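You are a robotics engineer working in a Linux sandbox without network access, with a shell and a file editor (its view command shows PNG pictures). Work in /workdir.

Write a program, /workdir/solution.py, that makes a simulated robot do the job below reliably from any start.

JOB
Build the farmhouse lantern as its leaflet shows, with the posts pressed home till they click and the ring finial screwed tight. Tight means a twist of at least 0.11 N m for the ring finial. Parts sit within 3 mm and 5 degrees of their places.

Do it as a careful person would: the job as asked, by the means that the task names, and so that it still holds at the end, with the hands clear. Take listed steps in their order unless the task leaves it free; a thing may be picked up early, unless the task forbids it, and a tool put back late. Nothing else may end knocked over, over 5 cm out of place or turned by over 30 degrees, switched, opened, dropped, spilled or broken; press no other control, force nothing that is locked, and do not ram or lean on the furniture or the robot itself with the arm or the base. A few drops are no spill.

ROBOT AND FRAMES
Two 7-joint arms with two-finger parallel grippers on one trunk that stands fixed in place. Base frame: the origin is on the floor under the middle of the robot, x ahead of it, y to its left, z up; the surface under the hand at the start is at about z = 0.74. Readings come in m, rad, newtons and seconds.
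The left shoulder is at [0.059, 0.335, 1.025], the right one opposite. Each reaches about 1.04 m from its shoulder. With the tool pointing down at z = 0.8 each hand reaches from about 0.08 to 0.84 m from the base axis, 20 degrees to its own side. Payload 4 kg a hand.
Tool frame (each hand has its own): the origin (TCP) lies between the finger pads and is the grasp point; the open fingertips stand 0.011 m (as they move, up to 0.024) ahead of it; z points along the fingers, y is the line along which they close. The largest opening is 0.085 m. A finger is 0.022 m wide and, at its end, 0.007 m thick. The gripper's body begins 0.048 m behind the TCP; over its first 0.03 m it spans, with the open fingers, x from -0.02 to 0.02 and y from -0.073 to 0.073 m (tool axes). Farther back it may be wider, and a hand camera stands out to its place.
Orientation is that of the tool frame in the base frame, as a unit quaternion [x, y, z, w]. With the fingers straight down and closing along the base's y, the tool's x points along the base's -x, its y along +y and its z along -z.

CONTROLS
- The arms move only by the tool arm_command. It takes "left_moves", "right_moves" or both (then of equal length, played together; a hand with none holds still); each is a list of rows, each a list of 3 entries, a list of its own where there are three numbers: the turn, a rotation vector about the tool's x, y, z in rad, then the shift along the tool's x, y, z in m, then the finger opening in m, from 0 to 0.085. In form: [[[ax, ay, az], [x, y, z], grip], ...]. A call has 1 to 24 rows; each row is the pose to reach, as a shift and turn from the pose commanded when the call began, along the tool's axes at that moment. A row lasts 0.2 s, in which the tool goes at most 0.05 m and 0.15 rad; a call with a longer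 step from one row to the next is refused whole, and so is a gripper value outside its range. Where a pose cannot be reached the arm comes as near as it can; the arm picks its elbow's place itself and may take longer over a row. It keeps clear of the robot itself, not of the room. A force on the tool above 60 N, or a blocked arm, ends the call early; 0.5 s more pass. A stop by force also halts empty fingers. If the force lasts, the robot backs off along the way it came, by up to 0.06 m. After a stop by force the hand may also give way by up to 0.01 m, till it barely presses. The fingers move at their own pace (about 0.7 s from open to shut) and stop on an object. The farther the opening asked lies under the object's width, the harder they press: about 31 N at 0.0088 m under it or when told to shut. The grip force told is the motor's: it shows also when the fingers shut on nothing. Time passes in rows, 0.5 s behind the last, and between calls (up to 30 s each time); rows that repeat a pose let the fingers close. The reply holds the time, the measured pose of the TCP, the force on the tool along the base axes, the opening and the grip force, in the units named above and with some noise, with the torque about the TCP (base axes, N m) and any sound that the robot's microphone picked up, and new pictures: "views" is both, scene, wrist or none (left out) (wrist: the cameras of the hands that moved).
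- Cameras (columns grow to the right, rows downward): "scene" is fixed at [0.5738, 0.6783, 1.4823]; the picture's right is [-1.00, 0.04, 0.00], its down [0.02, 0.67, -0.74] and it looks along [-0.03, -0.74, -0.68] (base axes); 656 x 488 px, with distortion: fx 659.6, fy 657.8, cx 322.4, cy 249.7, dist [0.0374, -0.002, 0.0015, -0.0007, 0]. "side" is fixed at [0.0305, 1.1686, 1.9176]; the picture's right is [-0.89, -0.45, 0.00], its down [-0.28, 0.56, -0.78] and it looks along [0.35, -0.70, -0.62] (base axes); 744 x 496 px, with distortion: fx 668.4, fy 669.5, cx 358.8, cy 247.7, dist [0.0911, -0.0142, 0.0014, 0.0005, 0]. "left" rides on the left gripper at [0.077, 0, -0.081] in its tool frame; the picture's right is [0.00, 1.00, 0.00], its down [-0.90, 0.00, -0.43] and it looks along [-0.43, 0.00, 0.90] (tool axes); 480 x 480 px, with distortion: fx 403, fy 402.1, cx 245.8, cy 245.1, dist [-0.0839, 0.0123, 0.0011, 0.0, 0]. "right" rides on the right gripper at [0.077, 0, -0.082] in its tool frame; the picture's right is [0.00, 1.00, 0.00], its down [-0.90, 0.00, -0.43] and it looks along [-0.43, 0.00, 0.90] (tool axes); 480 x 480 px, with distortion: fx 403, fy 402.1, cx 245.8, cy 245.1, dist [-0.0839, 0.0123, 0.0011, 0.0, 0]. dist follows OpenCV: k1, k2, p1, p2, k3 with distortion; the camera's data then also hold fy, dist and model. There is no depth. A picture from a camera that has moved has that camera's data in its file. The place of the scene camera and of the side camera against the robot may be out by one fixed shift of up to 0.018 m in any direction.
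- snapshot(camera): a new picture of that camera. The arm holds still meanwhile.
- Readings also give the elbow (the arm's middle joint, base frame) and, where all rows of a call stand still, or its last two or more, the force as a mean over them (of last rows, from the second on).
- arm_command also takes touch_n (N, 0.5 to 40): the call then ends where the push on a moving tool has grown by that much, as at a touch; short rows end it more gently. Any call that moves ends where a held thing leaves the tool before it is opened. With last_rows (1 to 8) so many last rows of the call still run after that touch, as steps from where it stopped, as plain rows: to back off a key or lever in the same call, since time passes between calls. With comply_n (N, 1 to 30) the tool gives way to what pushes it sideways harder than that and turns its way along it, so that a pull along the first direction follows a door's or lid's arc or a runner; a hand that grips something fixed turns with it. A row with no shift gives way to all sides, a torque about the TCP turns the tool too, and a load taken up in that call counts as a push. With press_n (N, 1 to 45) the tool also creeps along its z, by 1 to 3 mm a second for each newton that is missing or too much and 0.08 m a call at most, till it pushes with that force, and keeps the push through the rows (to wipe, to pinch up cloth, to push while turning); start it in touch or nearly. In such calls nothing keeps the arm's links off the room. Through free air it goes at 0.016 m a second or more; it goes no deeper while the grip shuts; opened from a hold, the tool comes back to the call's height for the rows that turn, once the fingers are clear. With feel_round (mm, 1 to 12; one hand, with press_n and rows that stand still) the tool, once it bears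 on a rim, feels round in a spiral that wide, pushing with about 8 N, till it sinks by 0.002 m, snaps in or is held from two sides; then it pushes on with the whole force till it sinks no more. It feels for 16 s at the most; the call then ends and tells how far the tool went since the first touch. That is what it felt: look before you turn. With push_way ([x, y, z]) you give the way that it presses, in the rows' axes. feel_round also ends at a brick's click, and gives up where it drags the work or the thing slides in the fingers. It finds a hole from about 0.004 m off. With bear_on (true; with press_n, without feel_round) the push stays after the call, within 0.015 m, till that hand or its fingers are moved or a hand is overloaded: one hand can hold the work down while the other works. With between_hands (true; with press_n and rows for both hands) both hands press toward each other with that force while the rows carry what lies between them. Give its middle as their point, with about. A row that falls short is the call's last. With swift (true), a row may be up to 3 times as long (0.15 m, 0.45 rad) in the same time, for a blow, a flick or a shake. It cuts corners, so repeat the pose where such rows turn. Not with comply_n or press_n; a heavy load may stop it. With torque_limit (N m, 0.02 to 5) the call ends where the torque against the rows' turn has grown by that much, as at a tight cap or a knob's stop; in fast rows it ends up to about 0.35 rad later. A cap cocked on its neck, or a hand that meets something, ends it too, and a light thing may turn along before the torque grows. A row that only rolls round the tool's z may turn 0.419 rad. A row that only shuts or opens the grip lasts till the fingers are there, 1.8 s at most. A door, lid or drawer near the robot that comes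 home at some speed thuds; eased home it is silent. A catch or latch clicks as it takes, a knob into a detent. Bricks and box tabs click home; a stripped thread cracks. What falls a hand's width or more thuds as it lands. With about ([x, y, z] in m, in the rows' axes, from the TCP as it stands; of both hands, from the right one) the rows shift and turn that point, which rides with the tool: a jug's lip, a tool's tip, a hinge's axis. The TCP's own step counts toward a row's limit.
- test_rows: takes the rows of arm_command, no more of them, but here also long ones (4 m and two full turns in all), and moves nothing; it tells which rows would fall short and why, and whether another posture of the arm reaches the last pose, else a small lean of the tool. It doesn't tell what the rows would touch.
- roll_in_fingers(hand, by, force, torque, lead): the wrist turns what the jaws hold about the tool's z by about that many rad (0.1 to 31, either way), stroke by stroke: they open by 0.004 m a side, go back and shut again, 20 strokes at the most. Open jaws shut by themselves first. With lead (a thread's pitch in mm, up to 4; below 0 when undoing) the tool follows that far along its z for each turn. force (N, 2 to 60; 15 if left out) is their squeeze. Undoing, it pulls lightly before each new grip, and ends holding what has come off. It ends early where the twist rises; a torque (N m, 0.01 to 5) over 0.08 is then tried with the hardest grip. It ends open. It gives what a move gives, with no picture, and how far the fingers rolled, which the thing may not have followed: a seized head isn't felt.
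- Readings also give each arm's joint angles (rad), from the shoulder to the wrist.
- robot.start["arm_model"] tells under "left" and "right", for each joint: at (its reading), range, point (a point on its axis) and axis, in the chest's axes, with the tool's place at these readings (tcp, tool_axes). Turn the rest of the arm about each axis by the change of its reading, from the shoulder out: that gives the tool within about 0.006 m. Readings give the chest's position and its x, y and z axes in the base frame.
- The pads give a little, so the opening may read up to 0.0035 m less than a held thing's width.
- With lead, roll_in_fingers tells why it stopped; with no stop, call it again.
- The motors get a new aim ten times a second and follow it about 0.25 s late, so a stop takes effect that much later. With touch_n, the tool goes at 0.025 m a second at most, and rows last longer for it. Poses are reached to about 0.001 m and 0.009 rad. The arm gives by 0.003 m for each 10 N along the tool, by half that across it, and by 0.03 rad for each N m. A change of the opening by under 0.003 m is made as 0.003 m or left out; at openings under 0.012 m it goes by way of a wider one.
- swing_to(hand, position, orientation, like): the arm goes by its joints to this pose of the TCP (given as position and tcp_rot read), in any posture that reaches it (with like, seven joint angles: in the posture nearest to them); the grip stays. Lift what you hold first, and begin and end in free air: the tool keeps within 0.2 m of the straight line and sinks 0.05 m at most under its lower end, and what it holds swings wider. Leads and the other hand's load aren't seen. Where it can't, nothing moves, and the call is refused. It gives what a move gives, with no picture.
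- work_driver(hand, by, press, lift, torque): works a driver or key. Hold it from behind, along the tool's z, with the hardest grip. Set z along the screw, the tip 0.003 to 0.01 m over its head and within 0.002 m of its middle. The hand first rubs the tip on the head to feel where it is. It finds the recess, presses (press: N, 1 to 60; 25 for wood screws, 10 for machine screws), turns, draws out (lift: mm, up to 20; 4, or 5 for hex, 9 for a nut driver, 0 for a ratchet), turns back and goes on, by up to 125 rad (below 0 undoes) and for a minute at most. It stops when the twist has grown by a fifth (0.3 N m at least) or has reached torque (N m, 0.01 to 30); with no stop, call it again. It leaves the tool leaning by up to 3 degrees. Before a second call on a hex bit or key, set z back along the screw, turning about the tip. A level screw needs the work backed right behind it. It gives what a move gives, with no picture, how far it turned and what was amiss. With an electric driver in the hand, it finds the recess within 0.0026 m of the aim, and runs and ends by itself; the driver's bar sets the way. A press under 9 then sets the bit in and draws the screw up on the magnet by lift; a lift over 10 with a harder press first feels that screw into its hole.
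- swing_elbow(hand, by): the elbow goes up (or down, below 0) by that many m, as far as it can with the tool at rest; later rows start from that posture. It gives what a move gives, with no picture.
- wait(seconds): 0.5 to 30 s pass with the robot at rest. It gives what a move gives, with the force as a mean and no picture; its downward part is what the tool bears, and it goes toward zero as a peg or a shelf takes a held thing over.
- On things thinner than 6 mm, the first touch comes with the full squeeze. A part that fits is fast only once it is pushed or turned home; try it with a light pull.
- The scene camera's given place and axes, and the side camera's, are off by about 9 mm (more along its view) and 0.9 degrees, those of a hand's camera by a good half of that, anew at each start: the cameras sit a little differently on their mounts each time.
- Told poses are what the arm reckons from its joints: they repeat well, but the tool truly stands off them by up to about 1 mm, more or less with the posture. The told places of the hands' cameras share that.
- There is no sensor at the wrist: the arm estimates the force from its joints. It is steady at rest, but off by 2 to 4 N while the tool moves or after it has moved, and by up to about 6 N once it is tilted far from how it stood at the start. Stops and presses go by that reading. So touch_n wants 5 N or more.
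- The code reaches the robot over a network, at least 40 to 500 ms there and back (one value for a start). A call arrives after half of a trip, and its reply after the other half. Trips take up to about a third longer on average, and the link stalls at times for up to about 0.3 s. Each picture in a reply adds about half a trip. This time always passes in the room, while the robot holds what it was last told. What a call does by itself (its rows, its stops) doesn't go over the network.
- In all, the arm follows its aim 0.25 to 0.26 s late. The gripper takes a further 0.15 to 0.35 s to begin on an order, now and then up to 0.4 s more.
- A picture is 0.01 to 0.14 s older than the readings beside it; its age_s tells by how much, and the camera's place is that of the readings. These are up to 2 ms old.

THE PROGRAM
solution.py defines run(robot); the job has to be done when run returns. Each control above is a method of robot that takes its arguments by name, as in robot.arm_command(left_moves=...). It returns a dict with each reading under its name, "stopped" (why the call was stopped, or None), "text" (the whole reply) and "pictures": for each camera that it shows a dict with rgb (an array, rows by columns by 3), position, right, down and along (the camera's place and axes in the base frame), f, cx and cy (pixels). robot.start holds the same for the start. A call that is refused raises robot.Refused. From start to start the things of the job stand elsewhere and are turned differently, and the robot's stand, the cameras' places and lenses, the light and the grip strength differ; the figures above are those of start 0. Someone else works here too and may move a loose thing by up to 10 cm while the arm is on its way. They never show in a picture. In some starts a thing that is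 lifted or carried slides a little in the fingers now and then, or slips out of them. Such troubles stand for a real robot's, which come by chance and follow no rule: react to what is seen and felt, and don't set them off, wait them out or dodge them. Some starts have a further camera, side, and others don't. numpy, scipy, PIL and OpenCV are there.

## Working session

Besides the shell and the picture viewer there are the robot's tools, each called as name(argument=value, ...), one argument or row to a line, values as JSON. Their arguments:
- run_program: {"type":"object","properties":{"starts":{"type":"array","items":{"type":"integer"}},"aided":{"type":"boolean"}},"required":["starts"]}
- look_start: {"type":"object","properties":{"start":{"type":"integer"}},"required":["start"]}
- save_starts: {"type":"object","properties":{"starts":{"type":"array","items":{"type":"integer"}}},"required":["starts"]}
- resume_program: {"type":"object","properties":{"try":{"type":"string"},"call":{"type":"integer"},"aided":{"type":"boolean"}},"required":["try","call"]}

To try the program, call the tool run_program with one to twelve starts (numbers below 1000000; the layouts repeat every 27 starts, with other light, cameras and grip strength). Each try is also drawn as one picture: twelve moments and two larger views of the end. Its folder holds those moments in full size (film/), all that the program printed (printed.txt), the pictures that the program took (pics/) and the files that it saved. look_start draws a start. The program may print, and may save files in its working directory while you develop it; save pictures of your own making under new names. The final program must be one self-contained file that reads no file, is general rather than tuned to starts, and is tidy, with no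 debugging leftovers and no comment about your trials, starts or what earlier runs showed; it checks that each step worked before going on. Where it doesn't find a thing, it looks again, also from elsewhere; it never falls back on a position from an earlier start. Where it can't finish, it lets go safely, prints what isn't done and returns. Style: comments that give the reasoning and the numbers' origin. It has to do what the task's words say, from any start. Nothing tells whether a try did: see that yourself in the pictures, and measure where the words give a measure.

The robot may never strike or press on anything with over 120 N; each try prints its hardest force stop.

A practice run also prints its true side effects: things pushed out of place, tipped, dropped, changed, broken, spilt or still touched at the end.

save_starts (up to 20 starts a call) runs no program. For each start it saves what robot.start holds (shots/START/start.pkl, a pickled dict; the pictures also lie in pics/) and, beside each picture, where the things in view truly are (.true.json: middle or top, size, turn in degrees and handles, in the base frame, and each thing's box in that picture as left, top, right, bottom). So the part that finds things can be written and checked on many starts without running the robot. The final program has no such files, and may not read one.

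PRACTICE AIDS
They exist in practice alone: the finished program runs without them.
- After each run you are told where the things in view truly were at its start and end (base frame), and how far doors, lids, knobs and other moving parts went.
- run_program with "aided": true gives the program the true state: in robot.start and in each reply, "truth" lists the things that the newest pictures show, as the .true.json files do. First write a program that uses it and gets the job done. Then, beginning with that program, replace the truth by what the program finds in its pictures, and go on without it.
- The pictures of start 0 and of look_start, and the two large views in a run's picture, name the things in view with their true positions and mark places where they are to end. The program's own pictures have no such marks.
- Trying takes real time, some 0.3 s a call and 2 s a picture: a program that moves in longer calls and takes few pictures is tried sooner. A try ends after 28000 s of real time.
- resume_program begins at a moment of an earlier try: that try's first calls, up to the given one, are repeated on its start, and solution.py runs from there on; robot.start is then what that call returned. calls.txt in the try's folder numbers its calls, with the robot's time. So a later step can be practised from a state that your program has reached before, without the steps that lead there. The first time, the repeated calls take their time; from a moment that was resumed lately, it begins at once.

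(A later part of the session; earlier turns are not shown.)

run_program(
  starts=[241,259,261,255,244,247,264,266,250,252,257,262],
  aided=true,
)

```text
start 241: the program ran to its end; ended at 1915 s after 596 calls; force stops 0; side effects: lantern base tipped; picture: runs/030_start241/film.png
truly, at the start (base frame, m): candle holder middle [0.52, -0.305, 0.762], turned -90.0 degrees; boxwood candle ring middle [0.643, -0.253, 0.757], turned -96.0 degrees; pillar candle middle [0.749, -0.128, 0.788], turned -152.0 degrees; cross panel middle [0.525, 0.205, 0.813], turned -90.0 degrees; cross panel middle [0.59, 0.205, 0.813], turned -90.0 degrees; cross panel middle [0.655, 0.205, 0.813], turned -90.0 degrees; cross panel middle [0.72, 0.205, 0.813], turned -90.0 degrees; top frame middle [0.714, -0.501, 0.76], turned -14.0 degrees; lantern roof middle [0.477, -0.437, 0.79], turned -157.0 degrees; roof disc middle [0.505, 0.003, 0.762], turned -90.0 degrees; corner post middle [0.525, 0.075, 0.83], turned -90.0 degrees; corner post middle [0.59, 0.075, 0.83], turned -90.0 degrees; corner post middle [0.655, 0.075, 0.83], turned -90.0 degrees; corner post middle [0.72, 0.075, 0.83], turned -90.0 degrees; ring finial middle [0.71, -0.375, 0.76], turned -23.0 degrees; lantern base middle [0.61, -0.115, 0.761], turned -90.0 degrees
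truly, at the end (base frame, m): candle holder middle [0.602, -0.061, 0.81], turned 68.0 degrees; boxwood candle ring middle [0.6, -0.055, 0.811], turned 60.0 degrees; pillar candle middle [0.593, -0.029, 0.804], turned -170.0 degrees; cross panel middle [0.641, -0.013, 0.825], turned -71.0 degrees; cross panel middle [0.541, -0.039, 0.825], turned -75.0 degrees; cross panel middle [0.59, -0.021, 0.773], turned 14.0 degrees; cross panel middle [0.592, -0.03, 0.877], turned 14.0 degrees; top frame middle [0.573, 0.043, 0.833], turned 14.0 degrees; lantern roof middle [0.632, 0.221, 0.782], turned 87.0 degrees; roof disc middle [0.505, 0.003, 0.764], turned -88.0 degrees; corner post middle [0.539, -0.033, 0.774], turned -75.0 degrees; corner post middle [0.542, -0.044, 0.877], turned 104.0 degrees; corner post middle [0.64, -0.008, 0.774], turned -72.0 degrees; corner post middle [0.643, -0.018, 0.877], turned -76.0 degrees; ring finial middle [0.671, -0.273, 0.776], turned 92.0 degrees
mishaps 12 | [595 1893s] Not done: disc, and the steps after it.

start 259: the program ran to its end; ended at 1611 s after 694 calls; force stops 0; side effects: none; picture: runs/030_start259/film.png
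truly, at the start (base frame, m): candle holder middle [0.508, -0.075, 0.76], turned -124.0 degrees; boxwood candle ring middle [0.68, -0.1, 0.757], turned 170.0 degrees; pillar candle middle [0.799, -0.02, 0.788], turned 132.0 degrees; cross panel middle [0.575, 0.355, 0.813], turned -90.0 degrees; cross panel middle [0.64, 0.355, 0.813], turned -90.0 degrees; cross panel middle [0.705, 0.355, 0.813], turned -90.0 degrees; cross panel middle [0.77, 0.355, 0.813], turned -90.0 degrees; top frame middle [0.815, -0.319, 0.759], turned -59.0 degrees; lantern roof middle [0.534, -0.291, 0.79], turned -180.0 degrees; roof disc middle [0.555, 0.153, 0.762], turned -90.0 degrees; corner post middle [0.575, 0.225, 0.83], turned -90.0 degrees; corner post middle [0.64, 0.225, 0.83], turned -90.0 degrees; corner post middle [0.705, 0.225, 0.83], turned -90.0 degrees; corner post middle [0.77, 0.225, 0.83], turned -90.0 degrees; ring finial middle [0.538, 0.225, 0.776], turned 87.0 degrees; lantern base middle [0.66, 0.035, 0.761], turned -90.0 degrees
truly, at the end (base frame, m): candle holder middle [0.66, 0.035, 0.774], turned 127.0 degrees; boxwood candle ring middle [0.66, 0.035, 0.781], turned -159.0 degrees; pillar candle middle [0.66, 0.035, 0.804], turned 117.0 degrees; cross panel middle [0.711, 0.036, 0.837], turned 90.0 degrees; cross panel middle [0.66, 0.087, 0.837], turned 180.0 degrees; cross panel middle [0.66, -0.017, 0.837], turned 180.0 degrees; cross panel middle [0.607, 0.035, 0.837], turned 90.0 degrees; top frame middle [0.659, 0.036, 0.909], turned -90.0 degrees; lantern roof middle [0.66, 0.036, 0.949], turned 179.0 degrees; roof disc middle [0.659, 0.036, 0.978], turned -122.0 degrees; corner post middle [0.608, -0.016, 0.838], turned 0.0 degrees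; corner post middle [0.712, 0.087, 0.838], turned -90.0 degrees; corner post middle [0.712, -0.017, 0.838], turned -90.0 degrees; corner post middle [0.608, 0.088, 0.838], turned -90.0 degrees; ring finial middle [0.66, 0.036, 1.01], turned 151.0 degrees
mishaps 3 | [691 1595s] The lantern is built.

start 261: the program ran to its end; ended at 1337 s after 666 calls; force stops 0; side effects: none; picture: runs/030_start261/film.png
truly, at the start (base frame, m): candle holder middle [0.547, -0.273, 0.762], turned -10.0 degrees; boxwood candle ring middle [0.654, -0.203, 0.757], turned -92.0 degrees; pillar candle middle [0.74, -0.255, 0.788], turned -90.0 degrees; cross panel middle [0.525, 0.255, 0.813], turned -90.0 degrees; cross panel middle [0.59, 0.255, 0.813], turned -90.0 degrees; cross panel middle [0.655, 0.255, 0.813], turned -90.0 degrees; cross panel middle [0.72, 0.255, 0.813], turned -90.0 degrees; top frame middle [0.761, -0.423, 0.76], turned -40.0 degrees; lantern roof middle [0.577, -0.468, 0.79], turned -163.0 degrees; roof disc middle [0.505, 0.053, 0.762], turned -90.0 degrees; corner post middle [0.525, 0.125, 0.83], turned -90.0 degrees; corner post middle [0.59, 0.125, 0.83], turned -90.0 degrees; corner post middle [0.655, 0.125, 0.83], turned -90.0 degrees; corner post middle [0.72, 0.125, 0.83], turned -90.0 degrees; ring finial middle [0.467, 0.127, 0.756], turned 4.0 degrees; lantern base middle [0.61, -0.065, 0.761], turned -90.0 degrees
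truly, at the end (base frame, m): candle holder middle [0.611, -0.067, 0.774], turned 18.0 degrees; boxwood candle ring middle [0.611, -0.069, 0.781], turned -93.0 degrees; pillar candle middle [0.612, -0.067, 0.804], turned -72.0 degrees; cross panel middle [0.663, -0.069, 0.837], turned 89.0 degrees; cross panel middle [0.612, -0.016, 0.837], turned -2.0 degrees; cross panel middle [0.559, -0.067, 0.837], turned -91.0 degrees; cross panel middle [0.609, -0.12, 0.837], turned -1.0 degrees; top frame middle [0.612, -0.068, 0.909], turned -92.0 degrees; lantern roof middle [0.612, -0.068, 0.949], turned 178.0 degrees; roof disc middle [0.613, -0.068, 0.978], turned -108.0 degrees; corner post middle [0.561, -0.014, 0.838], turned -91.0 degrees; corner post middle [0.665, -0.017, 0.838], turned -92.0 degrees; corner post middle [0.558, -0.118, 0.838], turned -92.0 degrees; corner post middle [0.662, -0.121, 0.838], turned -91.0 degrees; ring finial middle [0.612, -0.068, 1.01], turned 1.0 degrees
mishaps 4 | [663 1319s] The lantern is built.

start 255: the program ran to its end; ended at 2316 s after 913 calls; force stops 0; side effects: none; picture: runs/030_start255/film.png
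truly, at the start (base frame, m): candle holder middle [0.51, -0.081, 0.761], turned -102.0 degrees; boxwood candle ring middle [0.673, -0.154, 0.757], turned -173.0 degrees; pillar candle middle [0.77, -0.129, 0.788], turned -85.0 degrees; cross panel middle [0.575, 0.305, 0.813], turned -90.0 degrees; cross panel middle [0.64, 0.305, 0.813], turned -90.0 degrees; cross panel middle [0.705, 0.305, 0.813], turned -90.0 degrees; cross panel middle [0.77, 0.305, 0.813], turned -90.0 degrees; top frame middle [0.734, -0.42, 0.759], turned 82.0 degrees; lantern roof middle [0.54, -0.313, 0.79], turned 54.0 degrees; roof disc middle [0.555, 0.103, 0.762], turned -90.0 degrees; corner post middle [0.575, 0.175, 0.83], turned -90.0 degrees; corner post middle [0.64, 0.175, 0.83], turned -90.0 degrees; corner post middle [0.705, 0.175, 0.83], turned -90.0 degrees; corner post middle [0.77, 0.175, 0.83], turned -90.0 degrees; ring finial middle [0.646, 0.107, 0.756], turned -114.0 degrees; lantern base middle [0.66, -0.015, 0.761], turned -90.0 degrees
truly, at the end (base frame, m): candle holder middle [0.66, -0.015, 0.774], turned -64.0 degrees; boxwood candle ring middle [0.66, -0.015, 0.781], turned -172.0 degrees; pillar candle middle [0.66, -0.015, 0.804], turned -71.0 degrees; cross panel middle [0.711, -0.015, 0.837], turned -90.0 degrees; cross panel middle [0.66, -0.067, 0.837], turned 0.0 degrees; cross panel middle [0.607, -0.015, 0.837], turned 89.0 degrees; cross panel middle [0.66, 0.037, 0.837], turned 0.0 degrees; top frame middle [0.66, -0.015, 0.909], turned 179.0 degrees; lantern roof middle [0.66, -0.015, 0.949], turned 89.0 degrees; roof disc middle [0.66, -0.016, 0.978], turned -155.0 degrees; corner post middle [0.608, 0.037, 0.838], turned -90.0 degrees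; corner post middle [0.608, -0.067, 0.838], turned -90.0 degrees; corner post middle [0.712, 0.036, 0.838], turned -90.0 degrees; corner post middle [0.711, -0.068, 0.838], turned -90.0 degrees; ring finial middle [0.66, -0.015, 1.01], turned -155.0 degrees
mishaps 9 | [910 2301s] The lantern is built.

start 244: the program ran to its end; ended at 1541 s after 779 calls; force stops 0; side effects: none; picture: runs/030_start244/film.png
truly, at the start (base frame, m): candle holder middle [0.571, -0.225, 0.762], turned 104.0 degrees; boxwood candle ring middle [0.68, -0.205, 0.757], turned -90.0 degrees; pillar candle middle [0.8, -0.019, 0.788], turned -154.0 degrees; cross panel middle [0.575, 0.305, 0.813], turned -90.0 degrees; cross panel middle [0.64, 0.305, 0.813], turned -90.0 degrees; cross panel middle [0.705, 0.305, 0.813], turned -90.0 degrees; cross panel middle [0.77, 0.305, 0.813], turned -90.0 degrees; top frame middle [0.828, -0.343, 0.758], turned -24.0 degrees; lantern roof middle [0.582, -0.399, 0.79], turned -127.0 degrees; roof disc middle [0.555, 0.103, 0.762], turned -90.0 degrees; corner post middle [0.575, 0.175, 0.83], turned -90.0 degrees; corner post middle [0.64, 0.175, 0.83], turned -90.0 degrees; corner post middle [0.705, 0.175, 0.83], turned -90.0 degrees; corner post middle [0.77, 0.175, 0.83], turned -90.0 degrees; ring finial middle [0.503, -0.137, 0.752], turned -140.0 degrees; lantern base middle [0.66, -0.015, 0.761], turned -90.0 degrees
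truly, at the end (base frame, m): candle holder middle [0.659, -0.017, 0.774], turned 118.0 degrees; boxwood candle ring middle [0.66, -0.016, 0.781], turned -61.0 degrees; pillar candle middle [0.659, -0.017, 0.804], turned 176.0 degrees; cross panel middle [0.711, -0.018, 0.837], turned -91.0 degrees; cross panel middle [0.659, 0.035, 0.837], turned -1.0 degrees; cross panel middle [0.658, -0.068, 0.837], turned -1.0 degrees; cross panel middle [0.607, -0.016, 0.837], turned -91.0 degrees; top frame middle [0.659, -0.017, 0.909], turned -91.0 degrees; lantern roof middle [0.658, -0.017, 0.949], turned -92.0 degrees; roof disc middle [0.658, -0.017, 0.978], turned -32.0 degrees; corner post middle [0.608, 0.036, 0.838], turned -91.0 degrees; corner post middle [0.711, -0.069, 0.838], turned -91.0 degrees; corner post middle [0.712, 0.035, 0.838], turned -90.0 degrees; corner post middle [0.607, -0.068, 0.838], turned -1.0 degrees; ring finial middle [0.658, -0.017, 1.01], turned 70.0 degrees
mishaps 3 | [776 1526s] The lantern is built.

start 247: the program ran to its end; ended at 1908 s after 795 calls; force stops 0; side effects: none; picture: runs/030_start247/film.png
truly, at the start (base frame, m): candle holder middle [0.619, -0.252, 0.762], turned -156.0 degrees; boxwood candle ring middle [0.716, -0.241, 0.757], turned 176.0 degrees; pillar candle middle [0.777, -0.094, 0.788], turned 108.0 degrees; cross panel middle [0.575, 0.255, 0.813], turned -90.0 degrees; cross panel middle [0.64, 0.255, 0.813], turned -90.0 degrees; cross panel middle [0.705, 0.255, 0.813], turned -90.0 degrees; cross panel middle [0.77, 0.255, 0.813], turned -90.0 degrees; top frame middle [0.838, -0.419, 0.757], turned 72.0 degrees; lantern roof middle [0.541, -0.394, 0.79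], turned 130.0 degrees; roof disc middle [0.555, 0.053, 0.762], turned -90.0 degrees; corner post middle [0.575, 0.125, 0.83], turned -90.0 degrees; corner post middle [0.64, 0.125, 0.83], turned -90.0 degrees; corner post middle [0.705, 0.125, 0.83], turned -90.0 degrees; corner post middle [0.77, 0.125, 0.83], turned -90.0 degrees; ring finial middle [0.506, -0.247, 0.751], turned 168.0 degrees; lantern base middle [0.66, -0.065, 0.761], turned -90.0 degrees
truly, at the end (base frame, m): candle holder middle [0.661, -0.065, 0.774], turned -128.0 degrees; boxwood candle ring middle [0.661, -0.066, 0.781], turned -170.0 degrees; pillar candle middle [0.661, -0.065, 0.804], turned 124.0 degrees; cross panel middle [0.608, -0.064, 0.837], turned -90.0 degrees; cross panel middle [0.712, -0.066, 0.837], turned -90.0 degrees; cross panel middle [0.66, -0.118, 0.837], turned 0.0 degrees; cross panel middle [0.66, -0.014, 0.837], turned 0.0 degrees; top frame middle [0.66, -0.066, 0.909], turned 90.0 degrees; lantern roof middle [0.659, -0.067, 0.949], turned 180.0 degrees; roof disc middle [0.659, -0.067, 0.978], turned -45.0 degrees; corner post middle [0.609, -0.013, 0.838], turned -90.0 degrees; corner post middle [0.608, -0.117, 0.838], turned -90.0 degrees; corner post middle [0.713, -0.013, 0.838], turned -91.0 degrees; corner post middle [0.712, -0.117, 0.838], turned -90.0 degrees; ring finial middle [0.659, -0.067, 1.01], turned 100.0 degrees
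mishaps 6 | [792 1893s] The lantern is built.

start 264: the program ran to its end; ended at 828 s after 344 calls; force stops 0; side effects: none; picture: runs/030_start264/film.png
truly, at the start (base frame, m): candle holder middle [0.52, -0.205, 0.762], turned -90.0 degrees; boxwood candle ring middle [0.652, -0.201, 0.757], turned -96.0 degrees; pillar candle middle [0.758, -0.207, 0.788], turned 4.0 degrees; cross panel middle [0.525, 0.305, 0.813], turned -90.0 degrees; cross panel middle [0.59, 0.305, 0.813], turned -90.0 degrees; cross panel middle [0.655, 0.305, 0.813], turned -90.0 degrees; cross panel middle [0.72, 0.305, 0.813], turned -90.0 degrees; top frame middle [0.743, -0.419, 0.759], turned -161.0 degrees; lantern roof middle [0.497, -0.375, 0.79], turned -155.0 degrees; roof disc middle [0.505, 0.103, 0.762], turned -90.0 degrees; corner post middle [0.525, 0.175, 0.83], turned -90.0 degrees; corner post middle [0.59, 0.175, 0.83], turned -90.0 degrees; corner post middle [0.655, 0.175, 0.83], turned -90.0 degrees; corner post middle [0.72, 0.175, 0.83], turned -90.0 degrees; ring finial middle [0.5, -0.133, 0.776], turned -90.0 degrees; lantern base middle [0.61, -0.015, 0.761], turned -90.0 degrees
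truly, at the end (base frame, m): candle holder middle [0.61, -0.015, 0.774], turned -61.0 degrees; boxwood candle ring middle [0.609, -0.014, 0.781], turned -81.0 degrees; pillar candle middle [0.61, -0.015, 0.804], turned 26.0 degrees; cross panel middle [0.525, 0.305, 0.813], turned -90.0 degrees; cross panel middle [0.59, 0.305, 0.813], turned -90.0 degrees; cross panel middle [0.655, 0.305, 0.813], turned -90.0 degrees; cross panel middle [0.72, 0.305, 0.813], turned -90.0 degrees; top frame middle [0.743, -0.419, 0.759], turned -161.0 degrees; lantern roof middle [0.497, -0.375, 0.79], turned -155.0 degrees; roof disc middle [0.505, 0.107, 0.762], turned -94.0 degrees; corner post middle [0.558, 0.037, 0.838], turned -90.0 degrees; corner post middle [0.662, 0.037, 0.838], turned -90.0 degrees; corner post middle [0.546, 0.074, 0.759], turned 159.0 degrees; corner post middle [0.662, -0.067, 0.838], turned -89.0 degrees; ring finial middle [0.5, -0.133, 0.776], turned -90.0 degrees
mishaps 11 | [343 823s] Not done: post 4, and the steps after it.

start 266: the program ran to its end; ended at 1729 s after 771 calls; force stops 0; side effects: none; picture: runs/030_start266/film.png
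truly, at the start (base frame, m): candle holder middle [0.57, -0.255, 0.762], turned -90.0 degrees; boxwood candle ring middle [0.68, -0.255, 0.757], turned -90.0 degrees; pillar candle middle [0.795, -0.188, 0.788], turned 97.0 degrees; cross panel middle [0.575, 0.255, 0.813], turned -90.0 degrees; cross panel middle [0.64, 0.255, 0.813], turned -90.0 degrees; cross panel middle [0.705, 0.255, 0.813], turned -90.0 degrees; cross panel middle [0.77, 0.255, 0.813], turned -90.0 degrees; top frame middle [0.822, -0.42, 0.759], turned 145.0 degrees; lantern roof middle [0.571, -0.449, 0.79], turned 50.0 degrees; roof disc middle [0.555, 0.053, 0.762], turned -90.0 degrees; corner post middle [0.575, 0.125, 0.83], turned -90.0 degrees; corner post middle [0.64, 0.125, 0.83], turned -90.0 degrees; corner post middle [0.705, 0.125, 0.83], turned -90.0 degrees; corner post middle [0.77, 0.125, 0.83], turned -90.0 degrees; ring finial middle [0.507, -0.135, 0.753], turned -19.0 degrees; lantern base middle [0.66, -0.065, 0.761], turned -90.0 degrees
truly, at the end (base frame, m): candle holder middle [0.662, -0.068, 0.774], turned -77.0 degrees; boxwood candle ring middle [0.662, -0.069, 0.781], turned -76.0 degrees; pillar candle middle [0.662, -0.068, 0.804], turned 112.0 degrees; cross panel middle [0.714, -0.07, 0.837], turned -92.0 degrees; cross panel middle [0.663, -0.016, 0.837], turned -2.0 degrees; cross panel middle [0.659, -0.119, 0.837], turned -2.0 degrees; cross panel middle [0.61, -0.066, 0.837], turned -92.0 degrees; top frame middle [0.661, -0.068, 0.909], turned 88.0 degrees; lantern roof middle [0.661, -0.069, 0.949], turned 87.0 degrees; roof disc middle [0.66, -0.069, 0.978], turned -38.0 degrees; corner post middle [0.612, -0.014, 0.838], turned -92.0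 degrees; corner post middle [0.712, -0.121, 0.838], turned -92.0 degrees; corner post middle [0.716, -0.018, 0.838], turned -91.0 degrees; corner post middle [0.608, -0.118, 0.838], turned 88.0 degrees; ring finial middle [0.661, -0.069, 1.01], turned -77.0 degrees
mishaps 5 | [768 1714s] The lantern is built.

start 250: the program ran to its end; ended at 2367 s after 571 calls; force stops 0; side effects: none; picture: runs/030_start250/film.png
truly, at the start (base frame, m): candle holder middle [0.454, -0.371, 0.759], turned -148.0 degrees; boxwood candle ring middle [0.636, -0.309, 0.757], turned -96.0 degrees; pillar candle middle [0.743, -0.237, 0.788], turned -134.0 degrees; cross panel middle [0.525, 0.155, 0.813], turned -90.0 degrees; cross panel middle [0.59, 0.155, 0.813], turned -90.0 degrees; cross panel middle [0.655, 0.155, 0.813], turned -90.0 degrees; cross panel middle [0.72, 0.155, 0.813], turned -90.0 degrees; top frame middle [0.718, -0.587, 0.759], turned -26.0 degrees; lantern roof middle [0.531, -0.598, 0.789], turned 115.0 degrees; roof disc middle [0.505, -0.047, 0.762], turned -90.0 degrees; corner post middle [0.525, 0.025, 0.83], turned -90.0 degrees; corner post middle [0.59, 0.025, 0.83], turned -90.0 degrees; corner post middle [0.655, 0.025, 0.83], turned -90.0 degrees; corner post middle [0.72, 0.025, 0.83], turned -90.0 degrees; ring finial middle [0.531, -0.368, 0.756], turned -152.0 degrees; lantern base middle [0.61, -0.165, 0.761], turned -90.0 degrees
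truly, at the end (base frame, m): candle holder middle [0.611, -0.168, 0.774], turned -138.0 degrees; boxwood candle ring middle [0.611, -0.168, 0.781], turned -84.0 degrees; pillar candle middle [0.611, -0.168, 0.804], turned -130.0 degrees; cross panel middle [0.525, 0.155, 0.813], turned -90.0 degrees; cross panel middle [0.59, 0.155, 0.813], turned -90.0 degrees; cross panel middle [0.655, 0.155, 0.813], turned -90.0 degrees; cross panel middle [0.72, 0.155, 0.813], turned -90.0 degrees; top frame middle [0.718, -0.587, 0.759], turned -26.0 degrees; lantern roof middle [0.531, -0.598, 0.789], turned 115.0 degrees; roof disc middle [0.505, -0.047, 0.762], turned -90.0 degrees; corner post middle [0.293, -0.421, 0.75], turned -76.0 degrees; corner post middle [0.661, -0.222, 0.838], turned -91.0 degrees; corner post middle [0.664, -0.118, 0.838], turned -91.0 degrees; corner post middle [0.56, -0.115, 0.838], turned -92.0 degrees; ring finial middle [0.531, -0.368, 0.756], turned -152.0 degrees
mishaps 13 | [569 2325s] Not done: post 4, and the steps after it.

start 252: the program ran to its end; ended at 1821 s after 816 calls; force stops 0; side effects: none; picture: runs/030_start252/film.png
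truly, at the start (base frame, m): candle holder middle [0.49, -0.2, 0.762], turned 149.0 degrees; boxwood candle ring middle [0.739, -0.18, 0.757], turned -94.0 degrees; pillar candle middle [0.724, 0.02, 0.788], turned -148.0 degrees; cross panel middle [0.525, 0.305, 0.813], turned -90.0 degrees; cross panel middle [0.59, 0.305, 0.813], turned -90.0 degrees; cross panel middle [0.655, 0.305, 0.813], turned -90.0 degrees; cross panel middle [0.72, 0.305, 0.813], turned -90.0 degrees; top frame middle [0.652, -0.379, 0.761], turned 41.0 degrees; lantern roof middle [0.466, -0.338, 0.79], turned 71.0 degrees; roof disc middle [0.505, 0.103, 0.762], turned -90.0 degrees; corner post middle [0.525, 0.175, 0.83], turned -90.0 degrees; corner post middle [0.59, 0.175, 0.83], turned -90.0 degrees; corner post middle [0.655, 0.175, 0.83], turned -90.0 degrees; corner post middle [0.72, 0.175, 0.83], turned -90.0 degrees; ring finial middle [0.487, -0.099, 0.756], turned -147.0 degrees; lantern base middle [0.61, -0.015, 0.761], turned -90.0 degrees
truly, at the end (base frame, m): candle holder middle [0.61, -0.015, 0.774], turned 164.0 degrees; boxwood candle ring middle [0.609, -0.015, 0.781], turned -92.0 degrees; pillar candle middle [0.611, -0.016, 0.804], turned -148.0 degrees; cross panel middle [0.559, -0.015, 0.837], turned 90.0 degrees; cross panel middle [0.662, -0.014, 0.837], turned -90.0 degrees; cross panel middle [0.61, -0.067, 0.837], turned 0.0 degrees; cross panel middle [0.61, 0.037, 0.837], turned 0.0 degrees; top frame middle [0.61, -0.015, 0.909], turned 89.0 degrees; lantern roof middle [0.61, -0.015, 0.949], turned 89.0 degrees; roof disc middle [0.61, -0.016, 0.978], turned -121.0 degrees; corner post middle [0.558, 0.037, 0.838], turned -90.0 degrees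; corner post middle [0.662, 0.037, 0.838], turned -90.0 degrees; corner post middle [0.662, -0.067, 0.838], turned -90.0 degrees; corner post middle [0.558, -0.067, 0.838], turned -90.0 degrees; ring finial middle [0.61, -0.015, 1.01], turned 126.0 degrees
mishaps 6 | [813 1806s] The lantern is built.

start 257: the program ran to its end; ended at 1889 s after 872 calls; force stops 0; side effects: none; picture: runs/030_start257/film.png
truly, at the start (base frame, m): candle holder middle [0.57, -0.255, 0.762], turned -90.0 degrees; boxwood candle ring middle [0.68, -0.255, 0.757], turned -90.0 degrees; pillar candle middle [0.785, -0.224, 0.788], turned 84.0 degrees; cross panel middle [0.575, 0.255, 0.813], turned -90.0 degrees; cross panel middle [0.64, 0.255, 0.813], turned -90.0 degrees; cross panel middle [0.705, 0.255, 0.813], turned -90.0 degrees; cross panel middle [0.77, 0.255, 0.813], turned -90.0 degrees; top frame middle [0.841, -0.432, 0.757], turned 157.0 degrees; lantern roof middle [0.638, -0.418, 0.79], turned -88.0 degrees; roof disc middle [0.555, 0.053, 0.762], turned -90.0 degrees; corner post middle [0.575, 0.125, 0.83], turned -90.0 degrees; corner post middle [0.64, 0.125, 0.83], turned -90.0 degrees; corner post middle [0.705, 0.125, 0.83], turned -90.0 degrees; corner post middle [0.77, 0.125, 0.83], turned -90.0 degrees; ring finial middle [0.582, -0.183, 0.756], turned -94.0 degrees; lantern base middle [0.66, -0.065, 0.761], turned -90.0 degrees
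truly, at the end (base frame, m): candle holder middle [0.661, -0.065, 0.774], turned -73.0 degrees; boxwood candle ring middle [0.661, -0.065, 0.781], turned -76.0 degrees; pillar candle middle [0.661, -0.065, 0.804], turned 97.0 degrees; cross panel middle [0.713, -0.065, 0.837], turned -90.0 degrees; cross panel middle [0.661, -0.013, 0.837], turned 0.0 degrees; cross panel middle [0.661, -0.117, 0.837], turned 0.0 degrees; cross panel middle [0.609, -0.064, 0.837], turned 90.0 degrees; top frame middle [0.66, -0.065, 0.909], turned 179.0 degrees; lantern roof middle [0.66, -0.065, 0.949], turned -92.0 degrees; roof disc middle [0.661, -0.065, 0.978], turned 132.0 degrees; corner post middle [0.609, -0.013, 0.838], turned -91.0 degrees; corner post middle [0.608, -0.117, 0.838], turned -91.0 degrees; corner post middle [0.713, -0.013, 0.838], turned -91.0 degrees; corner post middle [0.712, -0.117, 0.838], turned -90.0 degrees; ring finial middle [0.66, -0.065, 1.01], turned 102.0 degrees
mishaps 8 | [869 1874s] The lantern is built.

start 262: the program ran to its end; ended at 1861 s after 805 calls; force stops 0; side effects: none; picture: runs/030_start262/film.png
truly, at the start (base frame, m): candle holder middle [0.537, -0.203, 0.762], turned -72.0 degrees; boxwood candle ring middle [0.63, -0.155, 0.757], turned -90.0 degrees; pillar candle middle [0.729, 0.015, 0.788], turned 147.0 degrees; cross panel middle [0.525, 0.355, 0.813], turned -90.0 degrees; cross panel middle [0.59, 0.355, 0.813], turned -90.0 degrees; cross panel middle [0.655, 0.355, 0.813], turned -90.0 degrees; cross panel middle [0.72, 0.355, 0.813], turned -90.0 degrees; top frame middle [0.781, -0.281, 0.757], turned -85.0 degrees; lantern roof middle [0.502, -0.372, 0.79], turned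 -111.0 degrees; roof disc middle [0.505, 0.153, 0.762], turned -90.0 degrees; corner post middle [0.525, 0.225, 0.83], turned -90.0 degrees; corner post middle [0.59, 0.225, 0.83], turned -90.0 degrees; corner post middle [0.655, 0.225, 0.83], turned -90.0 degrees; corner post middle [0.72, 0.225, 0.83], turned -90.0 degrees; ring finial middle [0.497, -0.031, 0.756], turned -76.0 degrees; lantern base middle [0.61, 0.035, 0.761], turned -90.0 degrees
truly, at the end (base frame, m): candle holder middle [0.611, 0.034, 0.774], turned -57.0 degrees; boxwood candle ring middle [0.61, 0.032, 0.781], turned -60.0 degrees; pillar candle middle [0.611, 0.033, 0.804], turned 131.0 degrees; cross panel middle [0.662, 0.035, 0.837], turned -90.0 degrees; cross panel middle [0.612, 0.086, 0.837], turned 180.0 degrees; cross panel middle [0.611, -0.018, 0.837], turned 179.0 degrees; cross panel middle [0.559, 0.034, 0.837], turned 90.0 degrees; top frame middle [0.611, 0.034, 0.909], turned -90.0 degrees; lantern roof middle [0.612, 0.033, 0.949], turned -91.0 degrees; roof disc middle [0.612, 0.032, 0.978], turned 151.0 degrees; corner post middle [0.663, 0.086, 0.838], turned -90.0 degrees; corner post middle [0.663, -0.018, 0.838], turned -91.0 degrees; corner post middle [0.559, 0.086, 0.838], turned 89.0 degrees; corner post middle [0.559, -0.018, 0.838], turned -91.0 degrees; ring finial middle [0.612, 0.033, 1.01], turned 100.0 degrees
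mishaps 6 | [802 1843s] The lantern is built.
```

```bash
cd /workdir; for r in 241 264 250 255 257 247; do echo "== $r"; grep -v "     \|done:" runs/030_start$r/log.txt | grep "^\[" | cut -c1-130; done
```

```text
== 241
[252 604s] post 4: FORCED DROP of the post at 0.88 [ 0.46 -0.03  0.96]
[278 694s] post 4: the right hand has no clear way
[529 1351s] disc: the fingers met something on the way to the disc
[539 1407s] disc: the lantern is not to be seen
[546 1467s] disc: the lantern is not to be seen
[553 1528s] disc: the lantern is not to be seen
[560 1590s] disc: the lantern is not to be seen
[567 1650s] disc: the lantern is not to be seen
[574 1712s] disc: the lantern is not to be seen
[581 1773s] disc: the lantern is not to be seen
[588 1833s] disc: the lantern is not to be seen
[595 1893s] disc: the lantern is not to be seen
== 264
[81 174s] candle: FORCED DROP of the candle at 0.74 [ 0.76 -0.21  0.83]
[251 493s] post 4: FORCED DROP of the post at 0.40 [0.62 0.08 0.99]
[268 548s] post 4: no hand gets at the post
[285 611s] post 4: no hand gets at the post
[291 635s] post 4: no hand gets at the post
[297 656s] post 4: no hand gets at the post
[311 706s] post 4: no hand gets at the post
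[317 729s] post 4: no hand gets at the post
[323 750s] post 4: no hand gets at the post
[337 800s] post 4: no hand gets at the post
[343 823s] post 4: no hand gets at the post
== 250
[108 251s] candle: FORCED DROP of the candle at 0.37 [ 0.72 -0.22  0.85]
[204 464s] post 2: FORCED DROP of the post at 0.03 [0.53 0.02 0.87]
[206 469s] post 2: stopped (right hand): the held thing left the tool; the commanded pose is now the measured one
[320 816s] post 4: no post is to be seen
[353 971s] post 4: no post is to be seen
[380 1138s] post 4: no post is to be seen
[407 1317s] post 4: no post is to be seen
[434 1485s] post 4: no post is to be seen
[461 1652s] post 4: no post is to be seen
[488 1819s] post 4: no post is to be seen
[515 1988s] post 4: no post is to be seen
[542 2156s] post 4: no post is to be seen
[569 2325s] post 4: no post is to be seen
== 255
[224 485s] post 2: the post doesn't sit right
[284 609s] post 4: FORCED DROP of the post at 0.34 [0.59 0.12 0.92]
[374 802s] panel 2: FORCED DROP of the panel at 0.77 [0.7  0.18 0.97]
[401 903s] panel 2: the panel is no longer where it was
[544 1276s] top frame: FORCED DROP of the top frame at 0.91 [ 0.73 -0.42  0.8 ]
[634 1486s] disc: FORCED DROP of the disc at 0.97 [0.59 0.06 1.04]
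[650 1557s] disc: the disc is no longer where it was
[717 1801s] ring finial: the ring finial is no longer where it was
[910 2301s] The lantern is built.
== 257
[231 420s] post 4: FORCED DROP of the post at 0.37 [0.64 0.04 0.95]
[280 561s] post 4: stopped (right hand): the held thing left the tool; the commanded pose is now the measured one
[363 739s] pressing post 4 home: stopped in row 5 (right hand): the held thing left the tool; the commanded pose is now the measur
[468 965s] panel 4: FORCED DROP of the panel at 0.06 [0.77 0.24 0.87]
[544 1148s] top frame: FORCED DROP of the top frame at 0.82 [ 0.84 -0.43  0.86]
[629 1326s] disc: FORCED DROP of the disc at 0.09 [0.56 0.05 0.94]
[668 1445s] disc: the disc is no longer where it was
[869 1874s] The lantern is built.
== 247
[194 391s] post 2: the post doesn't sit right
[290 575s] panel 1: FORCED DROP of the panel at 0.68 [0.61 0.13 1.06]
[325 793s] panel 1: the panel is no longer where it was
[394 1014s] panel 2: the panel is no longer where it was
[574 1424s] roof: FORCED DROP of the roof at 0.80 [ 0.62 -0.28  0.94]
[792 1893s] The lantern is built.
```

View /workdir/runs/030_start241/film.png

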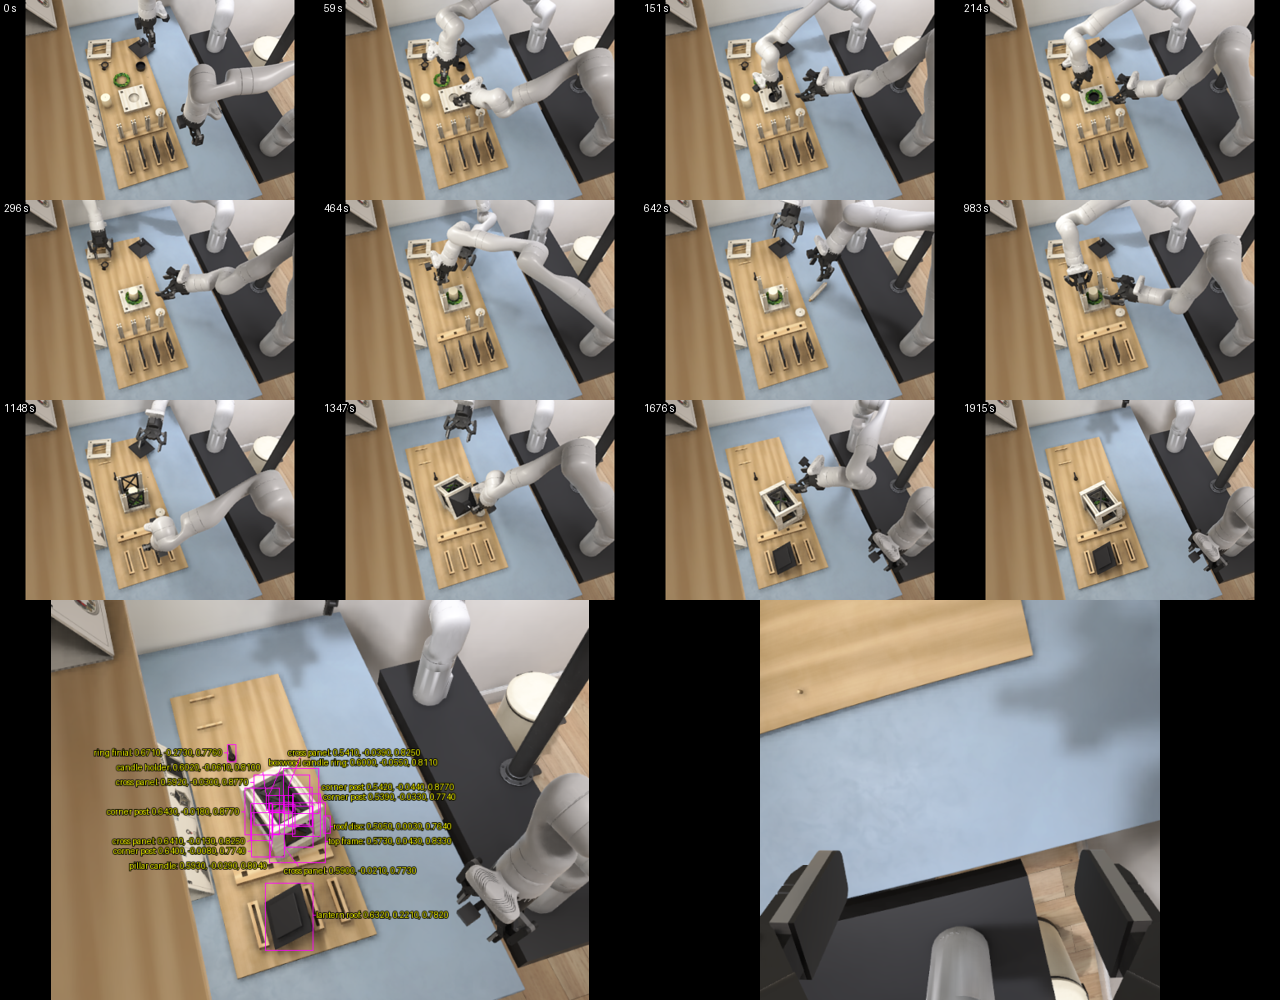

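```bash
cd /workdir && dev/lg 030_start241 495 540 230; sed -n 495,535p runs/030_start241/calls.txt | cut -c1-150; ls runs/030_start241/film
```

```text
[497 1267s] gauge_free top frame True agree 0.93 lantern 0.81 base [-0.02  0.05  0.04  0.22] error [ 0.03  0.04  0.18 -0.28  0.1   0.44] vs truth [-0.9  0.3 -0.5] tilt 0.1/0
[497 1267s] done: top frame
[499 1274s] approach right take lean 0 cam 23 at [ 0.48 -0.44  0.82] | leave lean 0 cam 0 at [ 0.61 -0.11  0.98]
[499 1274s] viewpoint left lean 75 cam -60 at [0.54 0.01 0.99] 1.4s
[500 1274s] refine_askew roof edges 0.80 colour [0.97 0.96] moved [ 0.01 -0.06  0.   -0.03  0.43  0.14] vs truth [0.4 0.1 0.1] tilt 0.0/0
[502 1279s] refine_askew roof edges 0.84 colour [0.97 0.91] moved [ 0.01 -0.   -0.02 -0.21  0.11 -0.12] vs truth [0.2 0.2 0. ] tilt 0.0/0
[504 1283s] refine_askew roof edges 0.83 colour [0.97 0.85] moved [ 0.02  0.02  0.02  0.35  0.33 -0.08] vs truth [ 0.4  0.6 -0.1] tilt 0.0/0
[506 1287s] take width 31.9 in hand [ 0.   -0.03  0.    0.33  0.    0.46]
[510 1293s] gauge_held roof agree 0.88 lantern 0.86 slid [-0.14 -0.14  0.18  0.01 -0.14 -0.43] base [0.14 0.36 0.33 0.74] 3.4s
[510 1293s] align feet [ 0.24 -0.05 62.79] turn [ 0.01  0.09 -0.06] vs truth [-0.1  0.6 -0.5] tilt 0.1/0
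[514 1302s] gauge_held roof agree 0.88 lantern 0.87 slid [-0.2  -0.06 -0.01  0.02 -0.31  0.2 ] base [ 0.05  0.06 -0.15 -0.01] 3.7s
[514 1302s] align feet [-0.19  0.06 12.28] turn [ 0.21  0.01 -0.04] vs truth [-0.5  0.6 -0. ] tilt 0.2/0
[516 1312s] arm_command right stopped in row 11 (right hand): the force on the t  F [1.5, -2.6, 2.1]
[516 1312s] sink feet [-0.23 -0.39  0.82] turn [ 0.21 -0.1  -0.04]
[518 1312s] gauge_held roof agree 0.90 lantern 0.88 slid [ 0.24 -0.09  0.    0.03  0.33  0.14] base [-0.03  0.07 -0.17  0.08] 3.9s
[518 1312s] align feet [-0.3  -0.2   0.71] turn [-0.05 -0.22  0.03] vs truth [ 0.5  0.  -0.6] tilt 0.2/0
[522 1321s] gauge_free roof True agree 0.85 lantern 0.89 base [-0.    0.17  0.39  0.12] error [-0.1  -0.06 -0.03  0.49  0.16  0.58] vs truth [ 0.3  0.3 -0.4] tilt 0.1/0
[522 1321s] done: roof
[524 1333s] approach left take lean 14 cam -75 at [0.5  0.01 0.78] | leave lean 14 cam -30 at [ 0.61 -0.11  0.99]
[524 1333s] viewpoint right lean 75 cam 60 at [ 0.54 -0.23  1.07] 1.4s
[528 1347s] refine_askew disc edges 0.53 colour [0.63 1.  ] moved [-0.01 -0.01 -0.9   0.48  0.62 -0.24] vs truth [ 0.1  0.6 -0.9] tilt 0.0/0
[529 1351s] arm_command left stopped in row 7 (left hand)F [-0.1, 3.9, 0.9]
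[529 1351s] disc: the fingers met something on the way to the disc
[537 1385s] follow_lantern False vs truth [  0.6 -14.1 -57. ] tilt 0.0/84 13.9s
[539 1407s] follow_lantern False vs truth [  0.6 -14.1 -57. ] tilt 0.0/84 18.9s
[539 1407s] disc: the lantern is not to be seen
495 1266.9 s arm_command
496 1267.3 s snapshot
497 1268.0 s snapshot
498 1270.6 s arm_command
499 1274.5 s swing_to
500 1276.3 s snapshot
501 1279.2 s arm_command
502 1279.7 s snapshot
503 1282.9 s arm_command
504 1283.3 s snapshot
505 1285.6 s arm_command
506 1287.4 s arm_command
507 1290.3 s swing_to
508 1293.0 s swing_to
509 1293.5 s snapshot
510 1294.2 s snapshot
511 1299.0 s arm_command
512 1302.2 s arm_command
513 1302.6 s snapshot
514 1303.3 s snapshot
515 1308.7 s arm_command
516 1311.8 s arm_command
517 1312.2 s snapshot
518 1313.0 s snapshot
519 1318.6 s arm_command
520 1321.2 s arm_command
521 1321.7 s snapshot
522 1322.4 s snapshot
523 1325.6 s arm_command
524 1333.4 s swing_to
525 1336.6 s arm_command
526 1341.0 s swing_to
527 1347.4 s swing_to
528 1347.9 s snapshot
529 1351.4 s arm_command
530 1355.8 s arm_command
531 1359.7 s swing_to
532 1366.2 s swing_to
533 1370.7 s swing_to
534 1371.2 s snapshot
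535 1378.3 s swing_to
00_0s.png
01_59s.png
02_151s.png
03_214s.png
04_296s.png
05_464s.png
06_642s.png
07_983s.png
08_1148s.png
09_1347s.png
10_1676s.png
11_1915s.png
```

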